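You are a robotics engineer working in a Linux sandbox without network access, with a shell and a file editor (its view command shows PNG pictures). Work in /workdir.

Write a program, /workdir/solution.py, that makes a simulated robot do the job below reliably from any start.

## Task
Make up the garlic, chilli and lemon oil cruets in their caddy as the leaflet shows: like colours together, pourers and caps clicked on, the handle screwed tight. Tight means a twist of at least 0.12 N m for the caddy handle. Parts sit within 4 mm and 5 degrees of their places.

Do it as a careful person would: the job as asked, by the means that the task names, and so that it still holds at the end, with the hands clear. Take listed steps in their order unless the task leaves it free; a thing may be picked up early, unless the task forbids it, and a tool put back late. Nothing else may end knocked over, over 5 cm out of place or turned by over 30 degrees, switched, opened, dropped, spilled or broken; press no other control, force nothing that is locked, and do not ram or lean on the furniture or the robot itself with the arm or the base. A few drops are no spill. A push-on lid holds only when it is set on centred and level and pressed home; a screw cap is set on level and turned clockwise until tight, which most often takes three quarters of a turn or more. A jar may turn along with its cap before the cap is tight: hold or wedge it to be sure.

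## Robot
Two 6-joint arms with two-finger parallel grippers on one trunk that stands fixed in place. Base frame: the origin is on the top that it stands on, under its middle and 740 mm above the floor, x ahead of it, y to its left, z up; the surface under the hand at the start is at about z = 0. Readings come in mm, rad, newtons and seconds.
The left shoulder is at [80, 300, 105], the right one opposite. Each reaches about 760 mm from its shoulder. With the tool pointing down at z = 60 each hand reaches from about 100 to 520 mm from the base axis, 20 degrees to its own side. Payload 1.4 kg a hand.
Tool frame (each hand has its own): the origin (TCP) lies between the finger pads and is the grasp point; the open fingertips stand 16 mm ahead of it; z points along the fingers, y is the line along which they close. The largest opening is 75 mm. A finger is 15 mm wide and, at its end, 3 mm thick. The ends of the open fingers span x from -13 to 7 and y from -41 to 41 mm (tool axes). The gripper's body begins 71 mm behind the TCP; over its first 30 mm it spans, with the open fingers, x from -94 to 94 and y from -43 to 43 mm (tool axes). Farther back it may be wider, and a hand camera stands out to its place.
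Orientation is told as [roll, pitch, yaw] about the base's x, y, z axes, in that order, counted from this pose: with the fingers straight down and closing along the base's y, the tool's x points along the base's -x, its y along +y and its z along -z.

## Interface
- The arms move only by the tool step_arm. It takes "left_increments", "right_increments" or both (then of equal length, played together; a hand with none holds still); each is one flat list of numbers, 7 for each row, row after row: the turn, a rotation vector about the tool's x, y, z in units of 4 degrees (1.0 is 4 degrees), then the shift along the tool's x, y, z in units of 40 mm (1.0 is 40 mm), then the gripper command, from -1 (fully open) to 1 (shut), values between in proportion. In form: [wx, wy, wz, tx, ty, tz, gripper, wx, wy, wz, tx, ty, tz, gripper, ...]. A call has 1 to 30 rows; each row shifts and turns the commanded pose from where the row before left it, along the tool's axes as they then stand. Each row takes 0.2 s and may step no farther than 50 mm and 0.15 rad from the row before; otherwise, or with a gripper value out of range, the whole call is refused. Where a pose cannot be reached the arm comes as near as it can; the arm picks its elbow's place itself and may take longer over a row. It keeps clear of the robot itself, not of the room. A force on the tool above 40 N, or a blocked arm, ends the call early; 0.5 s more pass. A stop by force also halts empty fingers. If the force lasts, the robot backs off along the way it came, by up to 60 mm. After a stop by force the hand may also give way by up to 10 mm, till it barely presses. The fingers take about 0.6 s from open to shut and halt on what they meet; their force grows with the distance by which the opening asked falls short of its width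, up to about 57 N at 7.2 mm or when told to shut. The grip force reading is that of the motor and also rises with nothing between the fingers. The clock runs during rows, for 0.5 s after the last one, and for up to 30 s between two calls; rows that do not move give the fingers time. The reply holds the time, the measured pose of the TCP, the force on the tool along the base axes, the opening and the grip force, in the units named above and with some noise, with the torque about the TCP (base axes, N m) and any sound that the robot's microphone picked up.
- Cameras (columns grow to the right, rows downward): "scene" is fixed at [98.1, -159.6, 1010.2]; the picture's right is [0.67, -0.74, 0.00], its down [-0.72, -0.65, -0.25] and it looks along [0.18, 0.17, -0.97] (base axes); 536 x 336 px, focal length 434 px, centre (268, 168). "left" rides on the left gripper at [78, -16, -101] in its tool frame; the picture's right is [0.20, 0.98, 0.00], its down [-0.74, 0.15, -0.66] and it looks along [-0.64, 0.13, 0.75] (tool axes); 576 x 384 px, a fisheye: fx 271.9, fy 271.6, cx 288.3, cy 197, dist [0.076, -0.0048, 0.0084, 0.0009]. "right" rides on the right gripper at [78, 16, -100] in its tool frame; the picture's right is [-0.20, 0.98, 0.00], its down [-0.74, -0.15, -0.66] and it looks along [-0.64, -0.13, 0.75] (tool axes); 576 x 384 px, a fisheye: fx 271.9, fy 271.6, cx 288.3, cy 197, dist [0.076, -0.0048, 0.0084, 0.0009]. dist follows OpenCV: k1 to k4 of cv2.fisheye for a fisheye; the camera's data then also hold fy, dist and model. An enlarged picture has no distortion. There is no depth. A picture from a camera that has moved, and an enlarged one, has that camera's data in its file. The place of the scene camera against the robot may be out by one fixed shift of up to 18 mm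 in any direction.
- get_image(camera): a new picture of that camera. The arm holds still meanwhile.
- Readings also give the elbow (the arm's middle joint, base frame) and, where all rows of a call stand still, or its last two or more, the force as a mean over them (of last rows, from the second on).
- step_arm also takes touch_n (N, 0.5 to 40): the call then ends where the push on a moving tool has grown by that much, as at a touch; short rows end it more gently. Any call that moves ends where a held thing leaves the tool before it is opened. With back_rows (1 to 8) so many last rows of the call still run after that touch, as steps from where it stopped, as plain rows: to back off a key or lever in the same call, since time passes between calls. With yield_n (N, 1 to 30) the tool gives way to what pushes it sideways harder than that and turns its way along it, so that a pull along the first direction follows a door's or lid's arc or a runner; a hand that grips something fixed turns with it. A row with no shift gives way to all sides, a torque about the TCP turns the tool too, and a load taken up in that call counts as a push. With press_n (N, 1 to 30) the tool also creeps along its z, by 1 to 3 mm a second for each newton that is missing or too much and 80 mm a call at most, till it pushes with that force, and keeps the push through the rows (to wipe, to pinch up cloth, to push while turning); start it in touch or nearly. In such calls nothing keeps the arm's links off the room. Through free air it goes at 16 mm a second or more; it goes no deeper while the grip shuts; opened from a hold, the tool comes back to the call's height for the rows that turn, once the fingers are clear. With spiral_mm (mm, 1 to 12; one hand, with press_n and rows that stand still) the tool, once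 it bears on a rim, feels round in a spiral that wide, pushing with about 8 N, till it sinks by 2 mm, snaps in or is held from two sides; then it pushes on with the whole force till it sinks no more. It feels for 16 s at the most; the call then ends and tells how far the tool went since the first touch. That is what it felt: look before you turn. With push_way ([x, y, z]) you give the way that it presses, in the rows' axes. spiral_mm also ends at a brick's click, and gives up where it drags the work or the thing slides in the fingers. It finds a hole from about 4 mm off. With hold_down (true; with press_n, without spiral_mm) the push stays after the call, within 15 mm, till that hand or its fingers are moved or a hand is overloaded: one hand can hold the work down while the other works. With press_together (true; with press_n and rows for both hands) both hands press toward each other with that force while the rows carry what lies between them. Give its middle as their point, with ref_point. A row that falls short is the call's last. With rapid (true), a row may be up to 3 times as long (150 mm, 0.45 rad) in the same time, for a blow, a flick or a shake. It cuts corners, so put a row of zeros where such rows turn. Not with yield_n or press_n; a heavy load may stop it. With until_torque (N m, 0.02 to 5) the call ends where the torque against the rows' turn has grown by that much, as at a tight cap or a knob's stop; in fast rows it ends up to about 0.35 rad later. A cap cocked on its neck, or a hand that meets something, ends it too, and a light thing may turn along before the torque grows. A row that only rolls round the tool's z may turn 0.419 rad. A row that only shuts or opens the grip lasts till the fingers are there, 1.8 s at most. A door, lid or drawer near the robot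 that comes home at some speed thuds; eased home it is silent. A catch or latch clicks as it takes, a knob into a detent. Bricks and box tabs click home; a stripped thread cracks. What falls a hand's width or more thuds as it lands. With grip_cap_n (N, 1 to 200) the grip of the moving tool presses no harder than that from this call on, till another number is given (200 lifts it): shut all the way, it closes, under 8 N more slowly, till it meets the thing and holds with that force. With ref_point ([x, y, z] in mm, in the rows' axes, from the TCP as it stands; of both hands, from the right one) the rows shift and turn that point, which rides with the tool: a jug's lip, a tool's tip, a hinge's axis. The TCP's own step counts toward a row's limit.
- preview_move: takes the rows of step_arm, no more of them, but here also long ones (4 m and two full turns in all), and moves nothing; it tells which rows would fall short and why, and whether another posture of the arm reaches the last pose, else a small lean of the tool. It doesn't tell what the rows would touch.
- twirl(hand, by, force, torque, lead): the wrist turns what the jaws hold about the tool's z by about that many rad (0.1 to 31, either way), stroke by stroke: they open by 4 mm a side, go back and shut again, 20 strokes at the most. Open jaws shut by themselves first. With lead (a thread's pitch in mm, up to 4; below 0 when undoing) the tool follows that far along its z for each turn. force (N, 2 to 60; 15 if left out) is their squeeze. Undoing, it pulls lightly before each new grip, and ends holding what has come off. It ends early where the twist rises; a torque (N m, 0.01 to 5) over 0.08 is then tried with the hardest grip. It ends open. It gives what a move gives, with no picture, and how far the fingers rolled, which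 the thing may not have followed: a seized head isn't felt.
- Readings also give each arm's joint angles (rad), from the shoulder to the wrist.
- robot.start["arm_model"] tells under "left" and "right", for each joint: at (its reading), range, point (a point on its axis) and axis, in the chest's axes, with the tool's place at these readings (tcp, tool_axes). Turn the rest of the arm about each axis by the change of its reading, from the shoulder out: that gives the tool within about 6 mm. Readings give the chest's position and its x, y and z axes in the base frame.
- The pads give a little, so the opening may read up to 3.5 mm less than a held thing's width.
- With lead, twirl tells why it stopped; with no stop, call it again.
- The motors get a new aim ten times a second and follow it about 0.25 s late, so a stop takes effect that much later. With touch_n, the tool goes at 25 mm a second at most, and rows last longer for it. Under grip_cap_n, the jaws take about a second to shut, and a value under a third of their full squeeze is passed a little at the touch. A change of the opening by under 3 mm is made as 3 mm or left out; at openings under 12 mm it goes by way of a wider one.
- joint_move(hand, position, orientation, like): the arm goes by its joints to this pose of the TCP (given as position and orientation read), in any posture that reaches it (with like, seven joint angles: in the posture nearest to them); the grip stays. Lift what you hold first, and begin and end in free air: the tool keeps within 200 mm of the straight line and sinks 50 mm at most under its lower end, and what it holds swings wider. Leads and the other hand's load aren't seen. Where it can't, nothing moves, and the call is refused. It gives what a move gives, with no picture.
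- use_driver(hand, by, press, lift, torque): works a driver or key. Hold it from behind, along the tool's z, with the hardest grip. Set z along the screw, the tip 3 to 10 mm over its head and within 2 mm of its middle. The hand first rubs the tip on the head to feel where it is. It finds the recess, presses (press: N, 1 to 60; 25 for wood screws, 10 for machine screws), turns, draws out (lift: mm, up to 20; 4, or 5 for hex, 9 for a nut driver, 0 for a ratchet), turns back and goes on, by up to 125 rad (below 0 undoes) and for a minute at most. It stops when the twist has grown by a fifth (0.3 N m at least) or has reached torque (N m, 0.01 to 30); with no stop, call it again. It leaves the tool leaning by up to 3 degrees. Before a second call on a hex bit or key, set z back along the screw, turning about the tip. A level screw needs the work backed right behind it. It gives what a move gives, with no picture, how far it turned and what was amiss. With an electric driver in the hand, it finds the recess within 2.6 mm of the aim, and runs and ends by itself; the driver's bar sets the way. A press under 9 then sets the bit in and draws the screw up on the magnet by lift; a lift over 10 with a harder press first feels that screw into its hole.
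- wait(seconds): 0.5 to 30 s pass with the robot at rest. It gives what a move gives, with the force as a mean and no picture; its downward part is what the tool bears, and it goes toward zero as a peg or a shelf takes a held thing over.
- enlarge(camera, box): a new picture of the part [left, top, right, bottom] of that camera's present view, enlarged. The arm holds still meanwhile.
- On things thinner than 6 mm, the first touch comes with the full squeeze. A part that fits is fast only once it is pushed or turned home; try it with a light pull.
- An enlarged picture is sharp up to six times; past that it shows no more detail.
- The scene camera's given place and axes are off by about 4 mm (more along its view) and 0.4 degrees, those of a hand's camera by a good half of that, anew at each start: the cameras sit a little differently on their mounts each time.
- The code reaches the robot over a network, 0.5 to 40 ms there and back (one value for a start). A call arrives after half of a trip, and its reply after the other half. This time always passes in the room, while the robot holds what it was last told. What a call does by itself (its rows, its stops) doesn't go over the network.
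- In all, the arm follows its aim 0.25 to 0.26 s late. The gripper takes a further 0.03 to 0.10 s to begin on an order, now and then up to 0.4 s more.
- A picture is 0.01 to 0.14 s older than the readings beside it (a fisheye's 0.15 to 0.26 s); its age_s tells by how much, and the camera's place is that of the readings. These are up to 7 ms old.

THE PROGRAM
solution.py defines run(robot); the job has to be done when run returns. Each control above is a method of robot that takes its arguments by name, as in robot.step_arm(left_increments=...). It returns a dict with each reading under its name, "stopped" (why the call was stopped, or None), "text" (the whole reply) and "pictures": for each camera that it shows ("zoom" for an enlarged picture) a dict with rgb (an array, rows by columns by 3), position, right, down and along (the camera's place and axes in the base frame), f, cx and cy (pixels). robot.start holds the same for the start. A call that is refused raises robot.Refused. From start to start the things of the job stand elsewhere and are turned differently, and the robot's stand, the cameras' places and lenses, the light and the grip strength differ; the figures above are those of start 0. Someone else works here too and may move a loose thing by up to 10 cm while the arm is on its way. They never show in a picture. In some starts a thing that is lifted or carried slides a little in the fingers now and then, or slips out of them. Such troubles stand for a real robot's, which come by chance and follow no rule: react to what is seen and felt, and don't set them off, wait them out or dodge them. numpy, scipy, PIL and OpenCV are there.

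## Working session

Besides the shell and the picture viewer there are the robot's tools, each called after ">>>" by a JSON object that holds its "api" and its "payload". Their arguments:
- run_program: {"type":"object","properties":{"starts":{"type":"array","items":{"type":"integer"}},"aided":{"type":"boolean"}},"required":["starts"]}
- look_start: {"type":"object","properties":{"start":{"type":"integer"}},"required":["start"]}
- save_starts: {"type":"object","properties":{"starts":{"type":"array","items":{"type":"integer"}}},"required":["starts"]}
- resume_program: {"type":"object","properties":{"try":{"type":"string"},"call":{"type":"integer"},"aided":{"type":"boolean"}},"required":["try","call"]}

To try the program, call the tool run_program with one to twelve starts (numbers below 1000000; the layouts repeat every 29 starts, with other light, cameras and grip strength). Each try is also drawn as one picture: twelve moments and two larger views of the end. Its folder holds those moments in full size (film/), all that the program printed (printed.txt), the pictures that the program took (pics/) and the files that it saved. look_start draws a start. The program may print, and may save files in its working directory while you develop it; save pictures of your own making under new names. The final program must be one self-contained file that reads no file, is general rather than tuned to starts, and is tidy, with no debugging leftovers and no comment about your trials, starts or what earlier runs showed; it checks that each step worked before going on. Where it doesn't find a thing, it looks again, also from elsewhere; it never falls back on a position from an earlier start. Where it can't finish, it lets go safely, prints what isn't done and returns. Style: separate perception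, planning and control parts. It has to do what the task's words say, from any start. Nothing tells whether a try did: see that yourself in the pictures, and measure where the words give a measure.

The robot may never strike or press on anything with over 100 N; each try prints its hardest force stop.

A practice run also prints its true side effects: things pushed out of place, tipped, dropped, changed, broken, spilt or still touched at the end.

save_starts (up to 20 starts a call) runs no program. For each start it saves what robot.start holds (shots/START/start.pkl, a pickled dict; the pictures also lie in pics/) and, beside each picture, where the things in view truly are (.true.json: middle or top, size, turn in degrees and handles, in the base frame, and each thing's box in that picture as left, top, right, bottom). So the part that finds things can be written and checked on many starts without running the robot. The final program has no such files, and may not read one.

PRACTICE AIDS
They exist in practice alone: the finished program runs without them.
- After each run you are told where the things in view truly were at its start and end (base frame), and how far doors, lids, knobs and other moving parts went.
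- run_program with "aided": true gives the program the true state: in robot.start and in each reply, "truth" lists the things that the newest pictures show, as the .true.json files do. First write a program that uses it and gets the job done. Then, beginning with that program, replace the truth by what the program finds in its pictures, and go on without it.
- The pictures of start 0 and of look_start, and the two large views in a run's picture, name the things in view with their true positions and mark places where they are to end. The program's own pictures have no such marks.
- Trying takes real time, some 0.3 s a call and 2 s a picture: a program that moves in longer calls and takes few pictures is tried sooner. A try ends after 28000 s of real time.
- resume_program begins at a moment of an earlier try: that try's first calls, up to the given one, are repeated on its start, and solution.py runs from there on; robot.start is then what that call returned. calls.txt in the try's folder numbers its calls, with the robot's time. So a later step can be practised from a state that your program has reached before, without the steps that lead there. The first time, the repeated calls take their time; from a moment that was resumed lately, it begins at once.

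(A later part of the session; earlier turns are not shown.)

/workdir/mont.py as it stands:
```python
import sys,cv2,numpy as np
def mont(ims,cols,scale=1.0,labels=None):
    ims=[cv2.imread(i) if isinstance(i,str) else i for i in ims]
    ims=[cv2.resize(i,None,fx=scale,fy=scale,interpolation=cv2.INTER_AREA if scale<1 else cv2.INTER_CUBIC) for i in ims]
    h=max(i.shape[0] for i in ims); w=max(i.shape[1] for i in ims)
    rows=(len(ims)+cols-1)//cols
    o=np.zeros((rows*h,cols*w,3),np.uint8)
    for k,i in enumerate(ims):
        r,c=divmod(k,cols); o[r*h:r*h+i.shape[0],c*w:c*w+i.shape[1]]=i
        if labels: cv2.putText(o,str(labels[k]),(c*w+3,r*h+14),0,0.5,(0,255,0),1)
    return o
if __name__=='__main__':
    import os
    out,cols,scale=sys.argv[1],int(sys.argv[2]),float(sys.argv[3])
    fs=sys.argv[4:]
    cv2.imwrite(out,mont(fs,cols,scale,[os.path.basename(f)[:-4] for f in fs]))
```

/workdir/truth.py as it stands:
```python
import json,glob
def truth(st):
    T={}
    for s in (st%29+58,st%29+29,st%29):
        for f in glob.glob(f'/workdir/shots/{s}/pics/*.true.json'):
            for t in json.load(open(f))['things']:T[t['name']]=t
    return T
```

```bash
cd /workdir && cat src/b_see.py
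```

```text
# ======================================================================
# Perception: pictures
# ======================================================================

WOOD_CHROMA = np.array([0.36, 0.59])


def sample(image, uv):
    """The image's values at these (column, row) places; uv has three axes."""
    uv = uv.astype(np.float32)
    values = cv2.remap(image, uv[..., 0], uv[..., 1], cv2.INTER_LINEAR,
                       borderMode=cv2.BORDER_REPLICATE)
    return values.reshape(*uv.shape[:2], -1)


def chroma(image):
    """Log red over green, log green over blue, and log brightness."""
    log = np.log(image + 6)
    return np.dstack([log[..., 0] - log[..., 1], log[..., 1] - log[..., 2], log[..., 1]])


def wood_colour(rgb):
    """The chroma of the table top, which fills most of the upper half of a hand's view."""
    values = chroma(rgb[10:190, 20:-20].astype(np.float32)).reshape(-1, 3)
    near = np.linalg.norm(values[:, :2] - WOOD_CHROMA, axis=1) < 0.25
    return np.median(values[near], axis=0) if near.sum() > 2000 else np.r_[WOOD_CHROMA, 4.4]


class Picture:
    """One picture with its lens, and the maps of colour and edge direction drawn from it."""

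    def __init__(self, data, wood):
        self.image = cv2.GaussianBlur(data["rgb"].astype(np.float32), (0, 0), 0.7)
        self.size = np.array(data["rgb"].shape[1::-1])
        self.focal = np.array([data["f"], data.get("fy", data["f"])])
        self.centre = np.array([data["cx"], data["cy"]]) - 0.5
        self.fisheye = np.array(data["dist"]) if data.get("model") == "fisheye" else None
        axes = np.array([data["right"], data["down"], data["along"]]).T
        self.given_pose = pose(data["position"], rot(cv2.Rodrigues(axes)[0]))
        self.wood = wood
        self._maps = {}

    def project(self, points):
        """Pixels of points given in the camera's frame."""
        xy, z = points[..., :2], points[..., 2:]
        if self.fisheye is None:
            return xy / np.maximum(z, 1e-3) * self.focal + self.centre
        radius = np.hypot(xy[..., :1], xy[..., 1:]) + 1e-9
        angle = np.minimum(np.arctan2(radius, z), 1.5)
        bent = angle * np.polyval([*self.fisheye[::-1], 1], angle ** 2)
        return xy * (bent / radius) * self.focal + self.centre

    def pixel_rates(self, points):
        """How the pixel of each point moves with the point: n x 2 x 3."""
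        steps = self.project(points[:, None] + 0.05 * np.eye(3)) - self.project(points)[:, None]
        return steps.transpose(0, 2, 1) / 0.05

    def holds(self, uv, margin=3):
        return np.all((uv > margin) & (uv < self.size - 1 - margin), axis=-1)

    def maps(self, blur):
        """Colour classes (plain, white, red, yellow) and edge direction at about this blur."""
        octave = max(0, round(2 * math.log2(blur / 0.7)))
        if octave not in self._maps:
            blur = 0.7 * 2 ** (octave / 2)
            values = chroma(cv2.GaussianBlur(self.image, (0, 0), 0.6 * blur))
            values -= (self.wood - np.r_[WOOD_CHROMA, 0]).astype(np.float32)
            a, b, light = cv2.split(values)
            tints = np.dstack([np.zeros_like(a),
                               ramp(np.hypot(a, b), 0.52, 0.32) * ramp(light, -0.7, 0.9),
                               ramp(a - 1.3 * b, 0.12, 0.35), ramp(b - 2 * a, 0.15, 0.45)])
            values = cv2.GaussianBlur(values * np.float32([1, 0.7, 0.6]), (0, 0), 0.5 * blur)
            dx, dy = (cv2.Sobel(values, -1, *order) * (blur / 8) for order in ((1, 0), (0, 1)))
            xx, xy, yy = (cv2.GaussianBlur((p * q).sum(axis=2), (0, 0), 0.6 * blur)
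                          for p, q in ((dx, dx), (dx, dy), (dy, dy)))
            ways = np.dstack([xx - yy, 2 * xy]) / (xx + yy + 0.025 ** 2)[..., None]
            self._maps[octave] = tints, ways
        return self._maps[octave]


# ======================================================================
# Perception: the outline that a thing should show
# ======================================================================

# Points on edges in a thing's frame, with the edge's direction, the way out of
# the thing (zero at a crease), the colour inside and the weight of each.
Outline = namedtuple("Outline", "points along outward tints trust")


def subset(outline, chosen):
    return Outline(*(field[chosen] for field in outline))


def joined(outlines):
    return Outline(*(np.concatenate(fields) for fields in zip(*outlines)))


def lathe_outline(lathe, eye, spacing):
    """The rims and sides of a lathe as seen from eye, hidden or not."""
    eye = eye - lathe.at
    reach, bearing = math.hypot(*eye[:2]) + 1e-9, heading_of(eye)
    corners = lathe.profile
    runs = np.diff(corners, axis=0)
    normals = unit(runs[:, ::-1] * [1, -1])
    rows = [np.zeros((0, 9))]

    def add(angles, place, along, outward, tints):
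        columns = np.broadcast_arrays(angles, *place, *along, *outward, tints)
        rows.append(np.column_stack(columns))

    for i in range(1, len(corners) - 1):
        radius, height = corners[i]
        count = max(12, int(2 * math.pi * radius / spacing))
        angles = np.arange(count) * 2 * math.pi / count
        before, after = (n[0] * (reach * np.cos(angles) - radius) + n[1] * (eye[2] - height) > 0
                         for n in normals[i - 1:i + 1])
        tints = np.where(before, lathe.tints[i - 1], lathe.tints[i])
        if runs[i - 1] @ normals[i] > 0:
            rim = before != after
            add(angles[rim], corners[i], (1, 0, 0), normals[i - 1] + normals[i], tints[rim])
        if i in lathe.creases:
            add(angles[before & after], corners[i], (1, 0, 0), (0, 0), tints[before & after])
    for corner, run, normal, tint in zip(corners, runs, normals, lathe.tints):
        if normal[0] < 0.2 or norm(run) < 2.5:
            continue
        cos = (corner[0] - normal[1] * (eye[2] - corner[1]) / normal[0]) / reach
        if abs(cos) < 1:
            count = max(1, int(norm(run) / spacing))
            places = corner + (np.arange(count)[:, None] + 0.5) / count * run
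            for angle in (-math.acos(cos), math.acos(cos)):
                add(angle, places.T, (0, *unit(run)), normal, tint)
    angle, radius, height, a_round, a_out, a_up, o_out, o_up, tints = np.vstack(rows).T
    out = np.column_stack([np.cos(angle + bearing), np.sin(angle + bearing), 0 * angle])

    def vectors(outward, upward):
        return out * outward[:, None] + UP * upward[:, None]

    return Outline(vectors(radius, height) + lathe.at,
                   vectors(a_out, a_up) + np.cross(UP, out) * a_round[:, None],
                   vectors(o_out, o_up), tints.astype(int), np.full(len(angle), lathe.trust))


def lathe_hides(lathe, eye, points, skin):
    """Which of the points lie behind the lathe by more than skin, seen from eye."""
    rays = points - eye
    far = np.linalg.norm(rays, axis=1)[:, None]
    (x, y, z), (dx, dy, dz) = eye - lathe.at, (rays / far).T[:, :, None]
    (r0, z0), (r1, z1) = lathe.profile[:-1].T, lathe.profile[1:].T
    flat = z0 == z1
    slope = (r1 - r0) / np.where(flat, 1, z1 - z0)
    wide = r0 + slope * (z - z0)
    a = dx ** 2 + dy ** 2 - (slope * dz) ** 2 + 1e-12
    b = x * dx + y * dy - wide * slope * dz
    square = b ** 2 - a * (x ** 2 + y ** 2 - wide ** 2)
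    t = (z0 - z) / (dz + 1e-12)
    across = np.hypot(x + t * dx, y + t * dy)
    hit = flat & (t > 0) & (t < far - skin) & ((across - r0) * (across - r1) < 0)
    for sign in (-1, 1):
        t = (sign * np.sqrt(np.abs(square)) - b) / a
        hit |= ((square > 0) & (t > 0) & (t < far - skin)
                & ((z + t * dz - z0) * (z + t * dz - z1) < 0))
    return hit.any(axis=1)


def block_hides(planes, eye, points, swell):
    """Which points lie behind a convex block, given by its faces and swollen by so much."""
    start = planes[:, :3] @ eye + planes[:, 3] - swell
    rate = (points - eye) @ planes[:, :3].T
    t = -start / (rate + 1e-12)
    enter = np.where(rate < 0, t, 0).max(axis=1)
    return enter < np.minimum(np.where(rate >= 0, t, 1).min(axis=1), 1)


FINGER_BLOCK = ConvexHull(np.vstack([
    FINGER_BACK, FINGER_FRONT,
    [(5.6, 0, 16), (5.6, 0, -60), (5.6, 27, -60), (-75, 0, -60), (-75, 20, -60)]])).equations
PALM_BLOCK = ConvexHull(list(itertools.product((-90, 12), (-64, 64), (-59, -82)))).equations


def gripper_hides(opening, eye, points, swell=0.6):
    """Which points the gripper hides from its own camera; all in the tool's frame."""
    hidden = block_hides(PALM_BLOCK, eye, points, swell)
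    for mirror in ([1, 1, 1], [1, -1, 1]):
        shift = np.array([0, opening / 2, 0])
        hidden |= block_hides(FINGER_BLOCK, eye * mirror - shift, points * mirror - shift, swell)
    return hidden


def straight_outline(a, b, outward, spacing, trust=1.0):
    """The outline of a straight edge from a to b."""
    count = int(norm(b - a) / spacing) + 1
    return Outline(a + (np.arange(count)[:, None] + 0.5) / count * (b - a),
                   np.tile(unit(b - a), (count, 1)), np.tile(outward, (count, 1)),
                   np.full(count, PLAIN), np.full(count, trust))


def finger_outline(opening):
    """The outline of both fingers in the tool's frame."""
    pieces = []
    for edge, outward in ((FINGER_BACK, (-1, -1, 1)), (FINGER_FRONT, (0, 1, 0))):
        for mirror in np.array([(1, 1, 1), (1, -1, 1)]):
            corners = (edge + [0, opening / 2, 0]) * mirror
            pieces += [straight_outline(a, b, outward * mirror, 1.5)
                       for a, b in zip(corners[:-1], corners[1:])]
    return joined(pieces)


def tray_outline():
    """The straight parts of the outer edge of the tray's rim."""
    pieces = []
    for outward in map(level, np.arange(4) * math.pi / 2):
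        middle = outward * [*TRAY_HALF - 0.3, 0] + UP * (TRAY_RIM - 1.2)
        half = np.cross(UP, outward) * [*TRAY_HALF - 16, 0]
        pieces.append(straight_outline(middle - half, middle + half, outward, 4, 0.03))
    return joined(pieces)


def own_outline(kind, colour, eye, spacing, pieces=None):
    """The outline that a thing, or its first few pieces, shows to an eye in its frame."""
    if kind == "tray":
        return tray_outline()
    outline = joined([lathe_outline(lathe, eye, spacing) for lathe in SHAPES[kind][:pieces]])
    outline.tints[outline.tints == OWN] = colour
    return subset(outline, ~thing_hides(kind, eye, outline.points, 1.5))


def coloured_faces(kind):
    """Points spread over the coloured faces of a thing, with their normals and shares of area."""
    lathe, rows = SHAPES[kind][0], []
    for corner, run, tint in zip(lathe.profile, np.diff(lathe.profile, axis=0), lathe.tints):
        for share, angle in itertools.product((0.3, 0.7), np.arange(0, 360, 15) * DEG):
            (radius, height), (out, up) = corner + share * run, unit(run[::-1] * [1, -1])
            rows.append((*radius * level(angle) + UP * height, *out * level(angle) + UP * up,
                         (tint == OWN) * radius * norm(run)))
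    rows = np.array(rows)
    return rows[:, :3], rows[:, 3:6], rows[:, 6] / rows[:, 6].sum()


def thing_hides(kind, eye, points, skin):
    hidden = np.zeros(len(points), bool)
    for lathe in SHAPES[kind]:
        if lathe.opaque:
            hidden |= lathe_hides(lathe, eye, points, skin)
    return hidden


# ======================================================================
# Perception: matching an outline to a picture
# ======================================================================

# A thing's pose in the camera's frame, what the picture tells about a twist of
# that pose (information matrix and vector), how well its edges and colours
# matched, and the square of how many sigmas it lies from where it was expected.
Fit = namedtuple("Fit", "pose information pull matched tinted surprise")
INDEPENDENT_EDGES = 24


def edge_pixels(picture, seen_pose, outline):
    """Pixels of an outline, its outward normals there, and the pixels' rates of motion."""
    points = apply(seen_pose, outline.points)
    rates = picture.pixel_rates(points) @ seen_pose[:3, :3]
    along, outward = (np.einsum("nij,nj->ni", rates, v) for v in (outline.along, outline.outward))
    normals = unit(along[:, ::-1] * [1, -1])
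    normals[(normals * outward).sum(axis=1) < 0] *= -1
    return picture.project(points), normals, rates


def pixels_per_mm(picture, seen_pose, outline):
    middle = apply(seen_pose, outline.points.mean(axis=0))
    return norm(picture.pixel_rates(middle[None])) / math.sqrt(2)


def shift_scores(picture, seen_pose, outline, shifts, step):
    """How well the outline's edges and colours match after each shift (camera frame)."""
    scale = pixels_per_mm(picture, seen_pose, outline)
    tints, ways = picture.maps(max(1.0, 0.55 * step * scale))
    _, normals, _ = edge_pixels(picture, seen_pose, outline)
    uv = picture.project(apply(seen_pose, outline.points) + shifts[:, None])
    weights = outline.trust * picture.holds(uv)
    doubled = np.column_stack([normals[:, 0] ** 2 - normals[:, 1] ** 2, 2 * normals.prod(axis=1)])
    edges = ((sample(ways, uv) * doubled).sum(axis=2) * weights).sum(axis=1) / outline.trust.sum()
    tinted = np.flatnonzero(outline.tints)
    if len(tinted) < 4:
        return edges
    inset = normals[tinted] * max(1.5, 1.7 * scale) * outline.outward[tinted].any(axis=1)[:, None]
    inside, outside = (sample(tints, uv[:, tinted] + way)[:, np.arange(len(tinted)),
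                                                          outline.tints[tinted]]
                       for way in (-inset, 2 * inset))
    colour = ((inside - 0.4 * outside) * weights[:, tinted]).mean(axis=1)
    return 0.6 * edges + 0.5 * colour


def edge_candidates(picture, uv, normals, outline, reach, inset):
    """Edges along each normal: their distances, their merits, and the colour inside them."""
    offsets = np.arange(-reach - inset, reach + inset + 0.1, 0.5)
    places = uv[:, None] + offsets[:, None] * normals[:, None]
    beside = (normals[:, ::-1] * [1, -1])[:, None]
    values = sum(sample(picture.image, places + k * beside) for k in (-1.2, 0, 1.2)) / 3
    tint = sample(picture.maps(0.7)[0], places)[np.arange(len(uv)), :, outline.tints]
    pad = int(2 * inset)
    slope = np.linalg.norm(values[:, 2:] - values[:, :-2], axis=2)
    low, mid, high = (slope[:, pad - 1 + k:len(offsets) - pad - 1 + k] for k in (-1, 0, 1))
    distances = offsets[pad:-pad] + 0.25 * np.clip(
        (low - high) / (low - 2 * mid + high - 1e-9), -2, 2)
    merits = ((mid >= low) & (mid > high)) * mid ** 2 / (mid ** 2 + 7.0 ** 2)
    inside, outside = tint[:, :-2 * pad], tint[:, 2 * pad:]
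    vivid = ((outline.tints > WHITE) & outline.outward.any(axis=1))[:, None]
    merits *= np.where(vivid, (0.15 + 0.85 * inside) * (1 - 0.6 * outside), 1)
    return distances, merits, inside


def fit_outline(picture, seen_pose, outline, spread, start, slack_mm):
    """Draws an outline onto the picture's edges.

    spread is the covariance of a twist of seen_pose. The search begins at the
    pose start and looks slack_mm to either side of each edge. A seventh unknown
    takes up a swelling or shrinking of the whole outline by blur or glare.
    """
    scale = pixels_per_mm(picture, start, outline)
    fine = max(0.55, 0.22 * scale)
    prior = np.zeros((7, 7))
    prior[:6, :6] = np.linalg.inv(spread + np.diag([1e-4] * 3 + [1e-8] * 3))
    prior[6, 6] = 1 / (0.25 ** 2 + (0.05 * scale) ** 2)
    worth = outline.trust * min(1, INDEPENDENT_EDGES / outline.trust.sum()) / fine ** 2
    state = np.r_[twist_of(inverse(seen_pose) @ start), 0.0]
    for stage in (1.0, 0.6, 0.3):
        reach = math.ceil(max(3 * fine, stage * slack_mm * scale))
        uv, normals, rates = edge_pixels(picture, seen_pose @ motion(state[:6]), outline)
        distances, merits, inside = edge_candidates(
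            picture, uv, normals, outline, reach, max(2, round(0.8 * scale)))
        push = np.einsum("ni,nij->nj", normals, rates)
        jacobian = np.column_stack([push, np.cross(outline.points, push),
                                    outline.outward.any(axis=1)])
        origin, rows = np.r_[state[:6], 0.0], np.arange(len(uv))
        for width in np.geomspace(max(0.6 * reach, fine), max(0.25 * reach, fine), 6):
            misses = distances - (jacobian @ (state - origin))[:, None]
            weights = merits / (1 + (misses / width) ** 2) ** 2
            best = weights.argmax(axis=1)
            weights = weights[rows, best] * worth
            information = jacobian.T @ (jacobian * weights[:, None])
            pull = jacobian.T @ (weights * distances[rows, best]) + information @ origin
            state = np.linalg.solve(information + prior, pull)
    near = np.exp(-0.5 * (misses[rows, best] / (1.3 * fine)) ** 2)
    matched = np.average(near * ramp(merits[rows, best], 0.03, 0.3), weights=outline.trust)
    tinted = [inside[rows, best][outline.tints == colour].mean() / (0.5 if colour == WHITE else 1)
              for colour in COLOURS if (outline.tints == colour).sum() >= 6]
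    swell = information[:6, 6] / (information[6, 6] + prior[6, 6])
    return Fit(seen_pose @ motion(state[:6]),
               information[:6, :6] - np.outer(swell, information[6, :6]),
               pull[:6] - swell * pull[6], matched, min(tinted, default=1.0),
               state[:6] @ prior[:6, :6] @ state[:6])


def likely_starts(picture, seen_pose, outline, spread):
    """The shifts of seen_pose, within its spread, that match best.

    Also tells how coarse they are and how widely they were sought, in mm.
    """
    middle = outline.points.mean(axis=0)
    carry = seen_pose[:3, :3] @ adjoint(pose(-middle))[:3]
    variances, axes = np.linalg.eigh(carry @ spread @ carry.T)
    sigmas = np.sqrt(np.maximum(variances, 1e-6))
    scale = pixels_per_mm(picture, seen_pose, outline)
    rates = picture.pixel_rates(apply(seen_pose, outline.points[::4])) @ axes
    seen_sigmas = sigmas * np.sqrt((rates ** 2).sum(axis=1).mean(axis=0)) / scale
    if seen_sigmas.max() < 0.6:
        return [seen_pose], 1.8, seen_sigmas.max()
    step = max(0.8, 1 / scale)
    while np.prod(2 * np.round(3 * seen_sigmas / step) + 1) > 2500:
        step *= 1.2
    counts = np.round(3 * seen_sigmas / step).astype(int)
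    cells = np.array(list(itertools.product(*(np.arange(-n, n + 1) for n in counts))))
    grid = cells * step / seen_sigmas
    shifts = (grid * sigmas) @ axes.T
    sparse = subset(outline, slice(None, None, 1 + len(outline.points) // 150))
    scores = shift_scores(picture, seen_pose, sparse, shifts, step) - 0.01 * (grid ** 2).sum(axis=1)
    starts, least = [], scores.max() - 0.2
    while len(starts) < 4 and scores.max() > least:
        best = scores.argmax()
        starts.append(shifted(seen_pose, shifts[best]))
        scores[np.linalg.norm(cells - cells[best], axis=1) * step < 2 + 2 * step] = -math.inf
    return starts, 1.5 + step, seen_sigmas.max()
```

```bash
cd /workdir && sed -n 120,393p src/a_model.py
```

```text
    turn = rot_vector(a[:3, :3].T @ b[:3, :3])
    return pose(a[:3, 3] + share * (b[:3, 3] - a[:3, 3]), a[:3, :3] @ rot(share * turn))


def steps_in(a, b, shift, turn):
    """How many steps of this shift and turn lie between two poses."""
    change = twist_of(inverse(a) @ b)
    return max(norm(change[:3]) / shift, norm(change[3:]) / turn)


def spun_like(model, p):
    """The pose p, turned about its z axis to be as near as can be to the model pose."""
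    return pose(p[:3, 3], rot_onto(model[:3, 2], p[:3, 2]) @ model[:3, :3])


def tool_rotation(heading, tilt):
    """Fingers down with the camera behind, then tilted forward to the heading."""
    return rot(UP * heading) @ rot([0, -tilt, 0]) @ TOOL_DOWN


# ======================================================================
# Models: the robot
# ======================================================================

SIDES = ("left", "right")
MOVING_JOINTS = [0, 1, 3, 4, 5, 6]
MAX_OPENING = 75.0
FINGERTIP = 16.0

# The two edges of a finger that its camera sees against the background, from
# the tip back: x, distance outward from the pad's face, z (tool axes).
FINGER_BACK = np.array([(-5.6, 0.3, 16), (-18.6, 0.27, 1.6), (-39.5, 1.7, -21.6),
                        (-56, 2.84, -39.6)])
FINGER_FRONT = np.array([(5.4, 2.94, 14.9), (5.55, 7.65, -11.9), (5.7, 12.4, -23.7),
                         (5.7, 18.8, -39)])


def other_side(side):
    return SIDES[side == SIDES[0]]


def read_pose(reading, side):
    """The tool's pose as a reading gives it."""
    roll, pitch, yaw = np.eye(3) * reading[side + "_orientation"]
    return pose(reading[side + "_position"], rot(yaw) @ rot(pitch) @ rot(roll) @ TOOL_DOWN)


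class Kinematics:
    """An arm as its motors reckon it: a base turn, three pitch joints, a side tilt, a roll."""

    SHOULDER_OUT, UPPER_ARM, FOREARM, WRIST_DROP = 20.0, 264.0, np.array([245.0, 0, 60.0]), 74.0
    WRIST_IN_TOOL = np.array([-44.0, 0.0, -166.3])
    LINK_KG = (1.2, 0.9, 0.6, 1.0)
    STIFFNESS = np.array([80, 80, 80, 10, 10, 10]) * 1000.0

    def __init__(self, start, side):
        model = start["arm_model"][side]
        self.limits = np.array(model["range"])[MOVING_JOINTS]
        self.base = np.array([*model["point"][0][:2], start["chest position"][2]])
        self.hand = math.copysign(1, model["axis"][0][2])

    def chain(self, q):
        """The tool's pose, a point on each joint's axis, and these axes."""
        frame = rot(UP * self.hand * q[0])
        across = frame[:, 1]
        shoulder = self.base + self.SHOULDER_OUT * frame[:, 0]
        elbow = shoulder + frame @ rot([0, q[1], 0]) @ (self.UPPER_ARM * UP)
        pitch = elbow + frame @ rot([0, q[1] + q[2] - math.pi / 2, 0]) @ self.FOREARM
        frame = frame @ rot([0, q[1] + q[2] + q[3] - math.pi, 0])
        wrist = pitch - self.WRIST_DROP * frame[:, 2]
        side_axis = -self.hand * frame[:, 0]
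        frame = rot(side_axis * (q[4] - math.pi / 2)) @ frame
        roll_axis = -self.hand * frame[:, 2]
        frame = rot(roll_axis * q[5]) @ frame @ TOOL_DOWN
        tool = pose(wrist - frame @ self.WRIST_IN_TOOL, frame)
        points = np.array([self.base, shoulder, elbow, pitch, wrist, wrist])
        axes = np.array([self.hand * UP, across, across, across, side_axis, roll_axis])
        return tool, points, axes

    def solve(self, tool):
        """Joint angles for a tool pose, whatever their limits; None beyond the arm's length."""
        wrist = apply(tool, self.WRIST_IN_TOOL) - self.base
        turn = heading_of(wrist)
        m = rot(-UP * turn) @ tool[:3, :3] @ TOOL_DOWN
        pitch = math.atan2(m[0, 2], m[2, 2])
        out = math.hypot(*wrist[:2]) - self.SHOULDER_OUT + self.WRIST_DROP * math.sin(pitch)
        high = wrist[2] + self.WRIST_DROP * math.cos(pitch)
        span, upper, fore = math.hypot(out, high), self.UPPER_ARM, norm(self.FOREARM)
        bend = (span ** 2 - upper ** 2 - fore ** 2) / (2 * upper * fore)
        if abs(bend) >= 1:
            return None
        bend = math.acos(bend)
        shoulder = math.atan2(out, high) - math.atan2(
            fore * math.sin(bend), upper + fore * math.cos(bend))
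        elbow = bend + math.atan2(self.FOREARM[2], self.FOREARM[0])
        return np.array([self.hand * turn, shoulder, elbow, pitch + math.pi - shoulder - elbow,
                         math.pi / 2 + self.hand * math.asin(np.clip(m[1, 2], -1, 1)),
                         -self.hand * math.atan2(m[1, 0], m[1, 1])])

    def joint_twists(self, q):
        """The twist (base frame) that each joint gives the tool, as columns."""
        _, points, axes = self.chain(q)
        return np.vstack([np.cross(points, axes).T, axes.T])

    def aim_for(self, tool, force, point):
        """The pose to command so that the soft arm stands at tool and pushes so at a point."""
        q = self.solve(tool)
        torques = self.joint_twists(q).T @ np.r_[force, np.cross(point, force)]
        return self.chain(q + torques / self.STIFFNESS)[0]

    def weight_torques(self, q):
        """Roughly what the arm's own weight loads each joint with, in N m."""
        tool, points, axes = self.chain(q)
        middles = [*(points[1:4] + points[2:5]) / 2, apply(tool, [-35, 0, -100])]
        torques = np.zeros(6)
        for middle, kg, joints in zip(middles, self.LINK_KG, (2, 3, 4, 6)):
            arm = middle - points[:joints]
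            torques[:joints] += 0.00981 * kg * (
                arm[:, 0] * axes[:joints, 1] - arm[:, 1] * axes[:joints, 0])
        return torques


# ======================================================================
# Models: the parts
# ======================================================================

PLAIN, WHITE, RED, YELLOW, OWN = range(5)
COLOURS = {WHITE: "white", RED: "red", YELLOW: "yellow"}
TRAY_FLOOR, TRAY_RIM = 4.0, 10.0
TRAY_HALF = np.array([115.0, 120.0])
STAND_ROW = 70.0
CRUET_TRAY_RADIUS = 152.0
CADDY_FLOOR = 14.0
RING_SPREAD = 52.0
STUD_TOP = 26.0


class Lathe:
    """A surface of revolution about an upright axis.

    profile: (radius, height) corners, going outward, up, then inward.
    tint: its colour, one for all faces or one for each.
    creases: the corners that show as an edge even where both faces are seen.
    trust: how much its edges count in a fit.
    """

    def __init__(self, profile, tint=PLAIN, creases=(), trust=1.0, opaque=True, at=(0, 0, 0)):
        self.profile = np.array(profile, float)
        self.tints = np.broadcast_to(tint, len(profile) - 1)
        self.creases, self.trust, self.opaque = creases, trust, opaque
        self.at = np.array(at, float)


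def ring_place(colour):
    """The middle of a ring's floor in the caddy's frame."""
    return RING_SPREAD * level(120 * DEG * (colour - WHITE)) + CADDY_FLOOR * UP


RING = [(29, 0), (31.5, 0), (31.5, 15.3), (30.8, 16), (27.5, 16), (26.8, 15.3), (26.8, 0), (29, 0)]
# The first lathe of a part is its head: the piece that is easiest to pick out.
SHAPES = {
    "caddy": [
        Lathe([(0, 2), (88, 2), (88, 12), (86, 14), (0, 14)], trust=0.4),
        Lathe([(0, 14), (3, 14), (3, 25), (2, STUD_TOP), (0, STUD_TOP)]),
        *[Lathe(RING, colour, at=ring_place(colour)) for colour in COLOURS]],
    "cruet": [
        Lathe([(26, 55), (26, 40), (26.2, 40), (26.2, 70), (26, 70), (26, 55)],
              (PLAIN, OWN, OWN, OWN, PLAIN), creases=(2, 3)),
        Lathe([(0, 0), (24, 0), (26, 2), (26, 39), (25.9, 39)], trust=0.3, opaque=False),
        Lathe([(26, 74), (19, 92), (19, 100), (22, 100), (22, 103), (19, 103), (19, 114),
               (18, 115), (0, 115)], trust=0.3, opaque=False)],
    "infuser": [
        Lathe([(0, 85), (18, 85), (18, 88), (12.5, 88), (12.5, 98), (11.5, 99), (0, 99)],
              OWN, creases=(2, 4)),
        Lathe([(0, 0), (10, 0), *[(14, z) for z in (5, 7.5, 26, 28, 45, 47, 64, 66, 85)], (0, 85)],
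              creases=range(3, 10), trust=0.25)],
    "pourer": [
        Lathe([(0, 0), (23.5, 0), (23.5, 29), (21.5, 31), (0, 31)], OWN, creases=(2,)),
        Lathe([(7, 31), (7, 41.7), (4, 41.7), (4, 57), (3, 58), (0, 58)], trust=0.5)],
    "cap": [
        Lathe([(0, 19), (4.5, 19), (4.5, 0), (8, 0), (8, 19.2), (5.2, 22), (0, 22)], OWN)],
    "handle": [
        Lathe([(0, 190), (7, 190), (14, 196), (14, 214), (10, 220), (0, 220)]),
        Lathe([(0, 0), (9, 0), (9, 24), (4, 30), (4, 190)], creases=(2,))],
    "infuser stand": [
        Lathe([(0, 0), (20, 0), (20, 21.5), (16, 21.5), (16, 1), (0, 1)], creases=(2,))],
    "handle stand": [
        Lathe([(0, 0), (13, 0), (13, 20), (10, 20), (10, 1), (0, 1)], creases=(2,))],
    "tray": [],
    "ring": [Lathe(RING, OWN)],
}

# The room that each kind of thing takes up, as cylinders: radius, foot, top.
BULK = {
    "caddy": [(88, 0, 14), (84, 14, 30)],
    "cruet": [(26, 0, 80), (22.5, 80, 115)],
    "infuser": [(14, 0, 85), (18, 85, 88), (12.5, 88, 99)],
    "pourer": [(23.5, 0, 31), (7, 31, 42), (4, 42, 58)],
    "cap": [(8, 0, 22)],
    "handle": [(9, 0, 30), (4, 30, 190), (14, 190, 220)],
    "infuser stand": [(20, 0, 21.5)],
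    "handle stand": [(13, 0, 20)],
    "tray": [(0, 0, TRAY_RIM)],
}

# How a part is handled: the width it is gripped by, the lowest that a fingertip
# may come on it, what it sits on and how high on that, how far above its seat it
# comes clear and how far above it the fit gets close, the hardest push on it, the
# lean from which it rights itself, and the heights about its seat worth a look.
Handling = namedtuple("Handling", "width lowest support seat clear entry push rights sight")
HANDLING = {
    "cruet": Handling(52, 51, "caddy", CADDY_FLOOR, 16, 16, 0, 10 * DEG, (0, 16)),
    "infuser": Handling(25, 90.5, "cruet", 30, 85, 85, 0, 0, (0, 85)),
    "pourer": Handling(47, 8, "cruet", 103.7, 26, 14.5, 30, 14 * DEG, (-65, 0)),
    "cap": Handling(16, 5, "pourer", 42, 16, 16, 24, 16 * DEG, (-42, 0)),
    "handle": Handling(28, 194, "caddy", CADDY_FLOOR, 16, 12, 0, 0, (0, 55)),
}
THREAD_LENGTH, THREAD_PITCH = 4.0, 1.0
TIGHT_TWIST = 0.22

# Other places by which a fallen part can be held, only to lay it down elsewhere:
# how high on it, and how wide it is there.
OTHER_HOLDS = {"cruet": [(55, 52), (25, 52)], "infuser": [(55, 28), (30, 28)],
               "pourer": [(15, 47)], "cap": [(10, 16)], "handle": [(140, 8), (170, 8), (90, 8)]}
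# The slope of a part's axis when it lies on its side.
LYING_SLOPE = {"cruet": 0, "infuser": 4 / 85, "pourer": 0, "cap": 0, "handle": 5 / 196}


def height_of(kind):
    return BULK[kind][-1][2]


def width_of(kind):
    return 2 * max(radius for radius, _, _ in BULK[kind])


def head_of(kind):
    """The middle of a part's head, in its own frame."""
    heights = SHAPES[kind][0].profile[:, 1]
    return UP * (heights.min() + heights.max()) / 2


def lowest_of(kind, where):
    """The height of the lowest point of a part with this pose."""
    return min(where[2, 3] + z * where[2, 2] - radius * math.hypot(*where[2, :2])
               for radius, *ends in BULK[kind] for z in ends)


def set_on(kind, where, floor):
    """A part's pose, raised or lowered till the part touches a top of this height."""
    return shifted(where, UP * (floor - lowest_of(kind, where)))


def leaning_pose(kind, under, heading, lean):
    """A part that touches a top, its middle over the point under, leaning toward the heading."""
    rotation = rot(UP * heading) @ rot([0, lean, 0])
    return set_on(kind, pose(under - rotation[:, 2] * height_of(kind) / 2, rotation), under[2])


def lying_pose(kind, under, heading):
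    return leaning_pose(kind, under, heading, math.pi / 2 - LYING_SLOPE[kind])


def end_for_end(kind, where):
    """A part's pose, turned over about its middle."""
    return where @ pose(UP * height_of(kind), rot([math.pi, 0, 0]))


def directions(count, only_level):
    """(heading, lean) pairs, as dense as if so many were spread evenly over the sphere."""
    if only_level:
        return [(heading, math.pi / 2) for heading in np.arange(0, 2 * math.pi, 3 / count ** 0.5)]
    index = np.arange(count)
    return zip(index * math.pi * (3 - math.sqrt(5)), np.arccos(1 - 2 * (index + 0.5) / count))
```

```bash
cd /workdir && cat ed.py lg.sh summ.sh dev.py && ls runs/030_start207 | head -80 | tr '\n' ' ' && cat runs/030_start207/printed.txt | head -40
```

```text
def sub(p,a,b):
    p='/workdir/src/'+[f for f in __import__('os').listdir('/workdir/src') if f.startswith(p+'_')][0]
    s=open(p).read(); assert s.count(a)==1,(p,s.count(a),a); open(p,'w').write(s.replace(a,b))
def cut(p,a,b,new):
    p='/workdir/src/'+[f for f in __import__('os').listdir('/workdir/src') if f.startswith(p+'_')][0]
    s=open(p).read(); i=s.index(a); j=s.index(b,i+1) if b else len(s); open(p,'w').write(s[:i]+new+s[j:])
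#!/bin/bash
# lg.sh run 'from pattern' lines [grep filter]
f=$(ls -d runs/$1* | head -1)/log.txt
sed -n "/$2/,\$p" $f | grep -E "${4:-.}" | sed -E "s/\{'camera': '([lr])[a-z]*', 'box': /\1 /; s/, / /g; s/ +/ /g" | cut -c1-${W:-170} | head -$3
#!/bin/bash
# summ.sh NNN : printed lines of a batch
for d in runs/$1_*; do echo "== $d"; grep -E "^PRINT" $d/log.txt | cut -c7-${W:-130} | head -${N:-14}; done
import glob,pickle,time,sys
exec(compile(''.join(open(f).read() for f in sorted(glob.glob('/workdir/src/[a-y]_*.py'))),'/workdir/_all.py','exec'))
open('/workdir/_all.py','w').write(''.join(open(f).read() for f in sorted(glob.glob('/workdir/src/[a-y]_*.py'))))
from truth import truth
from mont import mont
np.set_printoptions(precision=2,suppress=True,linewidth=200)
TN={'white cruet':'garlic oil cruet','red cruet':'chilli oil cruet','yellow cruet':'lemon oil cruet','white infuser':'garlic infuser','red infuser':'chilli infuser','yellow infuser':'lemon infuser','caddy':'cruet caddy','handle':'caddy handle','tray':'pourer tray',**{c+' pourer':c+' pourer' for c in('white','red','yellow')},**{c+' cap':c+' spout cap' for c in('white','red','yellow')}}
def overlay(view,rgb,parts=None,k=1.5,gain=1.4):
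    im=cv2.resize(np.clip(rgb[...,::-1]*gain,0,255).astype(np.uint8),None,fx=k,fy=k,interpolation=cv2.INTER_CUBIC)
    for p in parts or view.belief.found_parts():
        sp=inverse(view.tool.camera.pose)@p.pose;o,_=view.outline(p,sp)
        for u in (view.picture.project(apply(sp,o.points))+.5)*k: cv2.circle(im,tuple(np.round(u*4-2).astype(int)),3,(0,255,0),-1,shift=2)
    return im[::-1,::-1].copy()
def stream(f):
    with open(f,'rb') as h:
        while True:
            try: yield pickle.load(h)
            except Exception: return
def load(run):
    """pics[n] = raw picture dict, snaps[n] = belief after picture n"""
    run=sorted(glob.glob(f'/workdir/runs/{run}*'))[0]
    pics={};n=0
    for name,k,rep in stream(run+'/rec.pkl'):
        if name in('get_image','enlarge'): n+=1;pics[n]=next(iter(rep['pictures'].values()))
    return pics,dict(stream(run+'/snap.pkl'))
class _U(pickle.Unpickler):
    def persistent_load(s, n): return None if n == 'robot' else globals()[n]
    def find_class(s, m, n):
        return globals()[n] if n in globals() and isinstance(globals()[n], type) and not m.startswith(('numpy','builtins','collections')) else super().find_class(m, n)
def job_at(run, call):
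    return _U(open(sorted(glob.glob(f'/workdir/runs/{run}*'))[0] + f'/state_{call}.pkl', 'rb')).load()
calls.txt film film.png log.txt ov pics printed.txt rec.pkl snap.pkl solution.py state_115.pkl state_132.pkl state_15.pkl state_168.pkl state_188.pkl state_211.pkl state_224.pkl state_250.pkl state_263.pkl state_285.pkl state_301.pkl state_32.pkl state_323.pkl state_334.pkl state_358.pkl state_371.pkl state_391.pkl state_407.pkl state_430.pkl state_446.pkl state_456.pkl state_471.pkl state_48.pkl state_485.pkl state_497.pkl state_521.pkl state_533.pkl state_546.pkl state_558.pkl state_570.pkl state_581.pkl state_593.pkl state_606.pkl state_619.pkl state_62.pkl state_630.pkl state_647.pkl state_658.pkl state_671.pkl state_682.pkl state_696.pkl state_707.pkl state_721.pkl state_732.pkl state_80.pkl state_98.pkl Trying again: the yellow cap did not go in
Trying again: the yellow cap did not go in
Trying again: the yellow cap did not go in
Trying again: the yellow cap did not go in
Trying again: the yellow cap did not go in
Trying again: the yellow cap did not go in
Trying again: the yellow cap did not go in
Trying again: the yellow cap did not go in
Trying again: the yellow cap did not go in
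Trying again: the yellow cap did not go in
Trying again: the yellow cap did not go in
Trying again: the yellow cap did not go in
Trying again: the yellow cap did not go in
Trying again: the yellow cap did not go in
Trying again: the yellow cap did not go in
Trying again: the yellow cap did not go in
Trying again: the yellow cap did not go in
Trying again: the yellow cap did not go in
Trying again: the yellow cap did not go in
Trying again: the yellow cap did not go in
Trying again: the yellow cap did not go in
Stopped, since the yellow cap will not go to its place. Not done: yellow cap, handle
calls 755 pics 166 cpu 168
```

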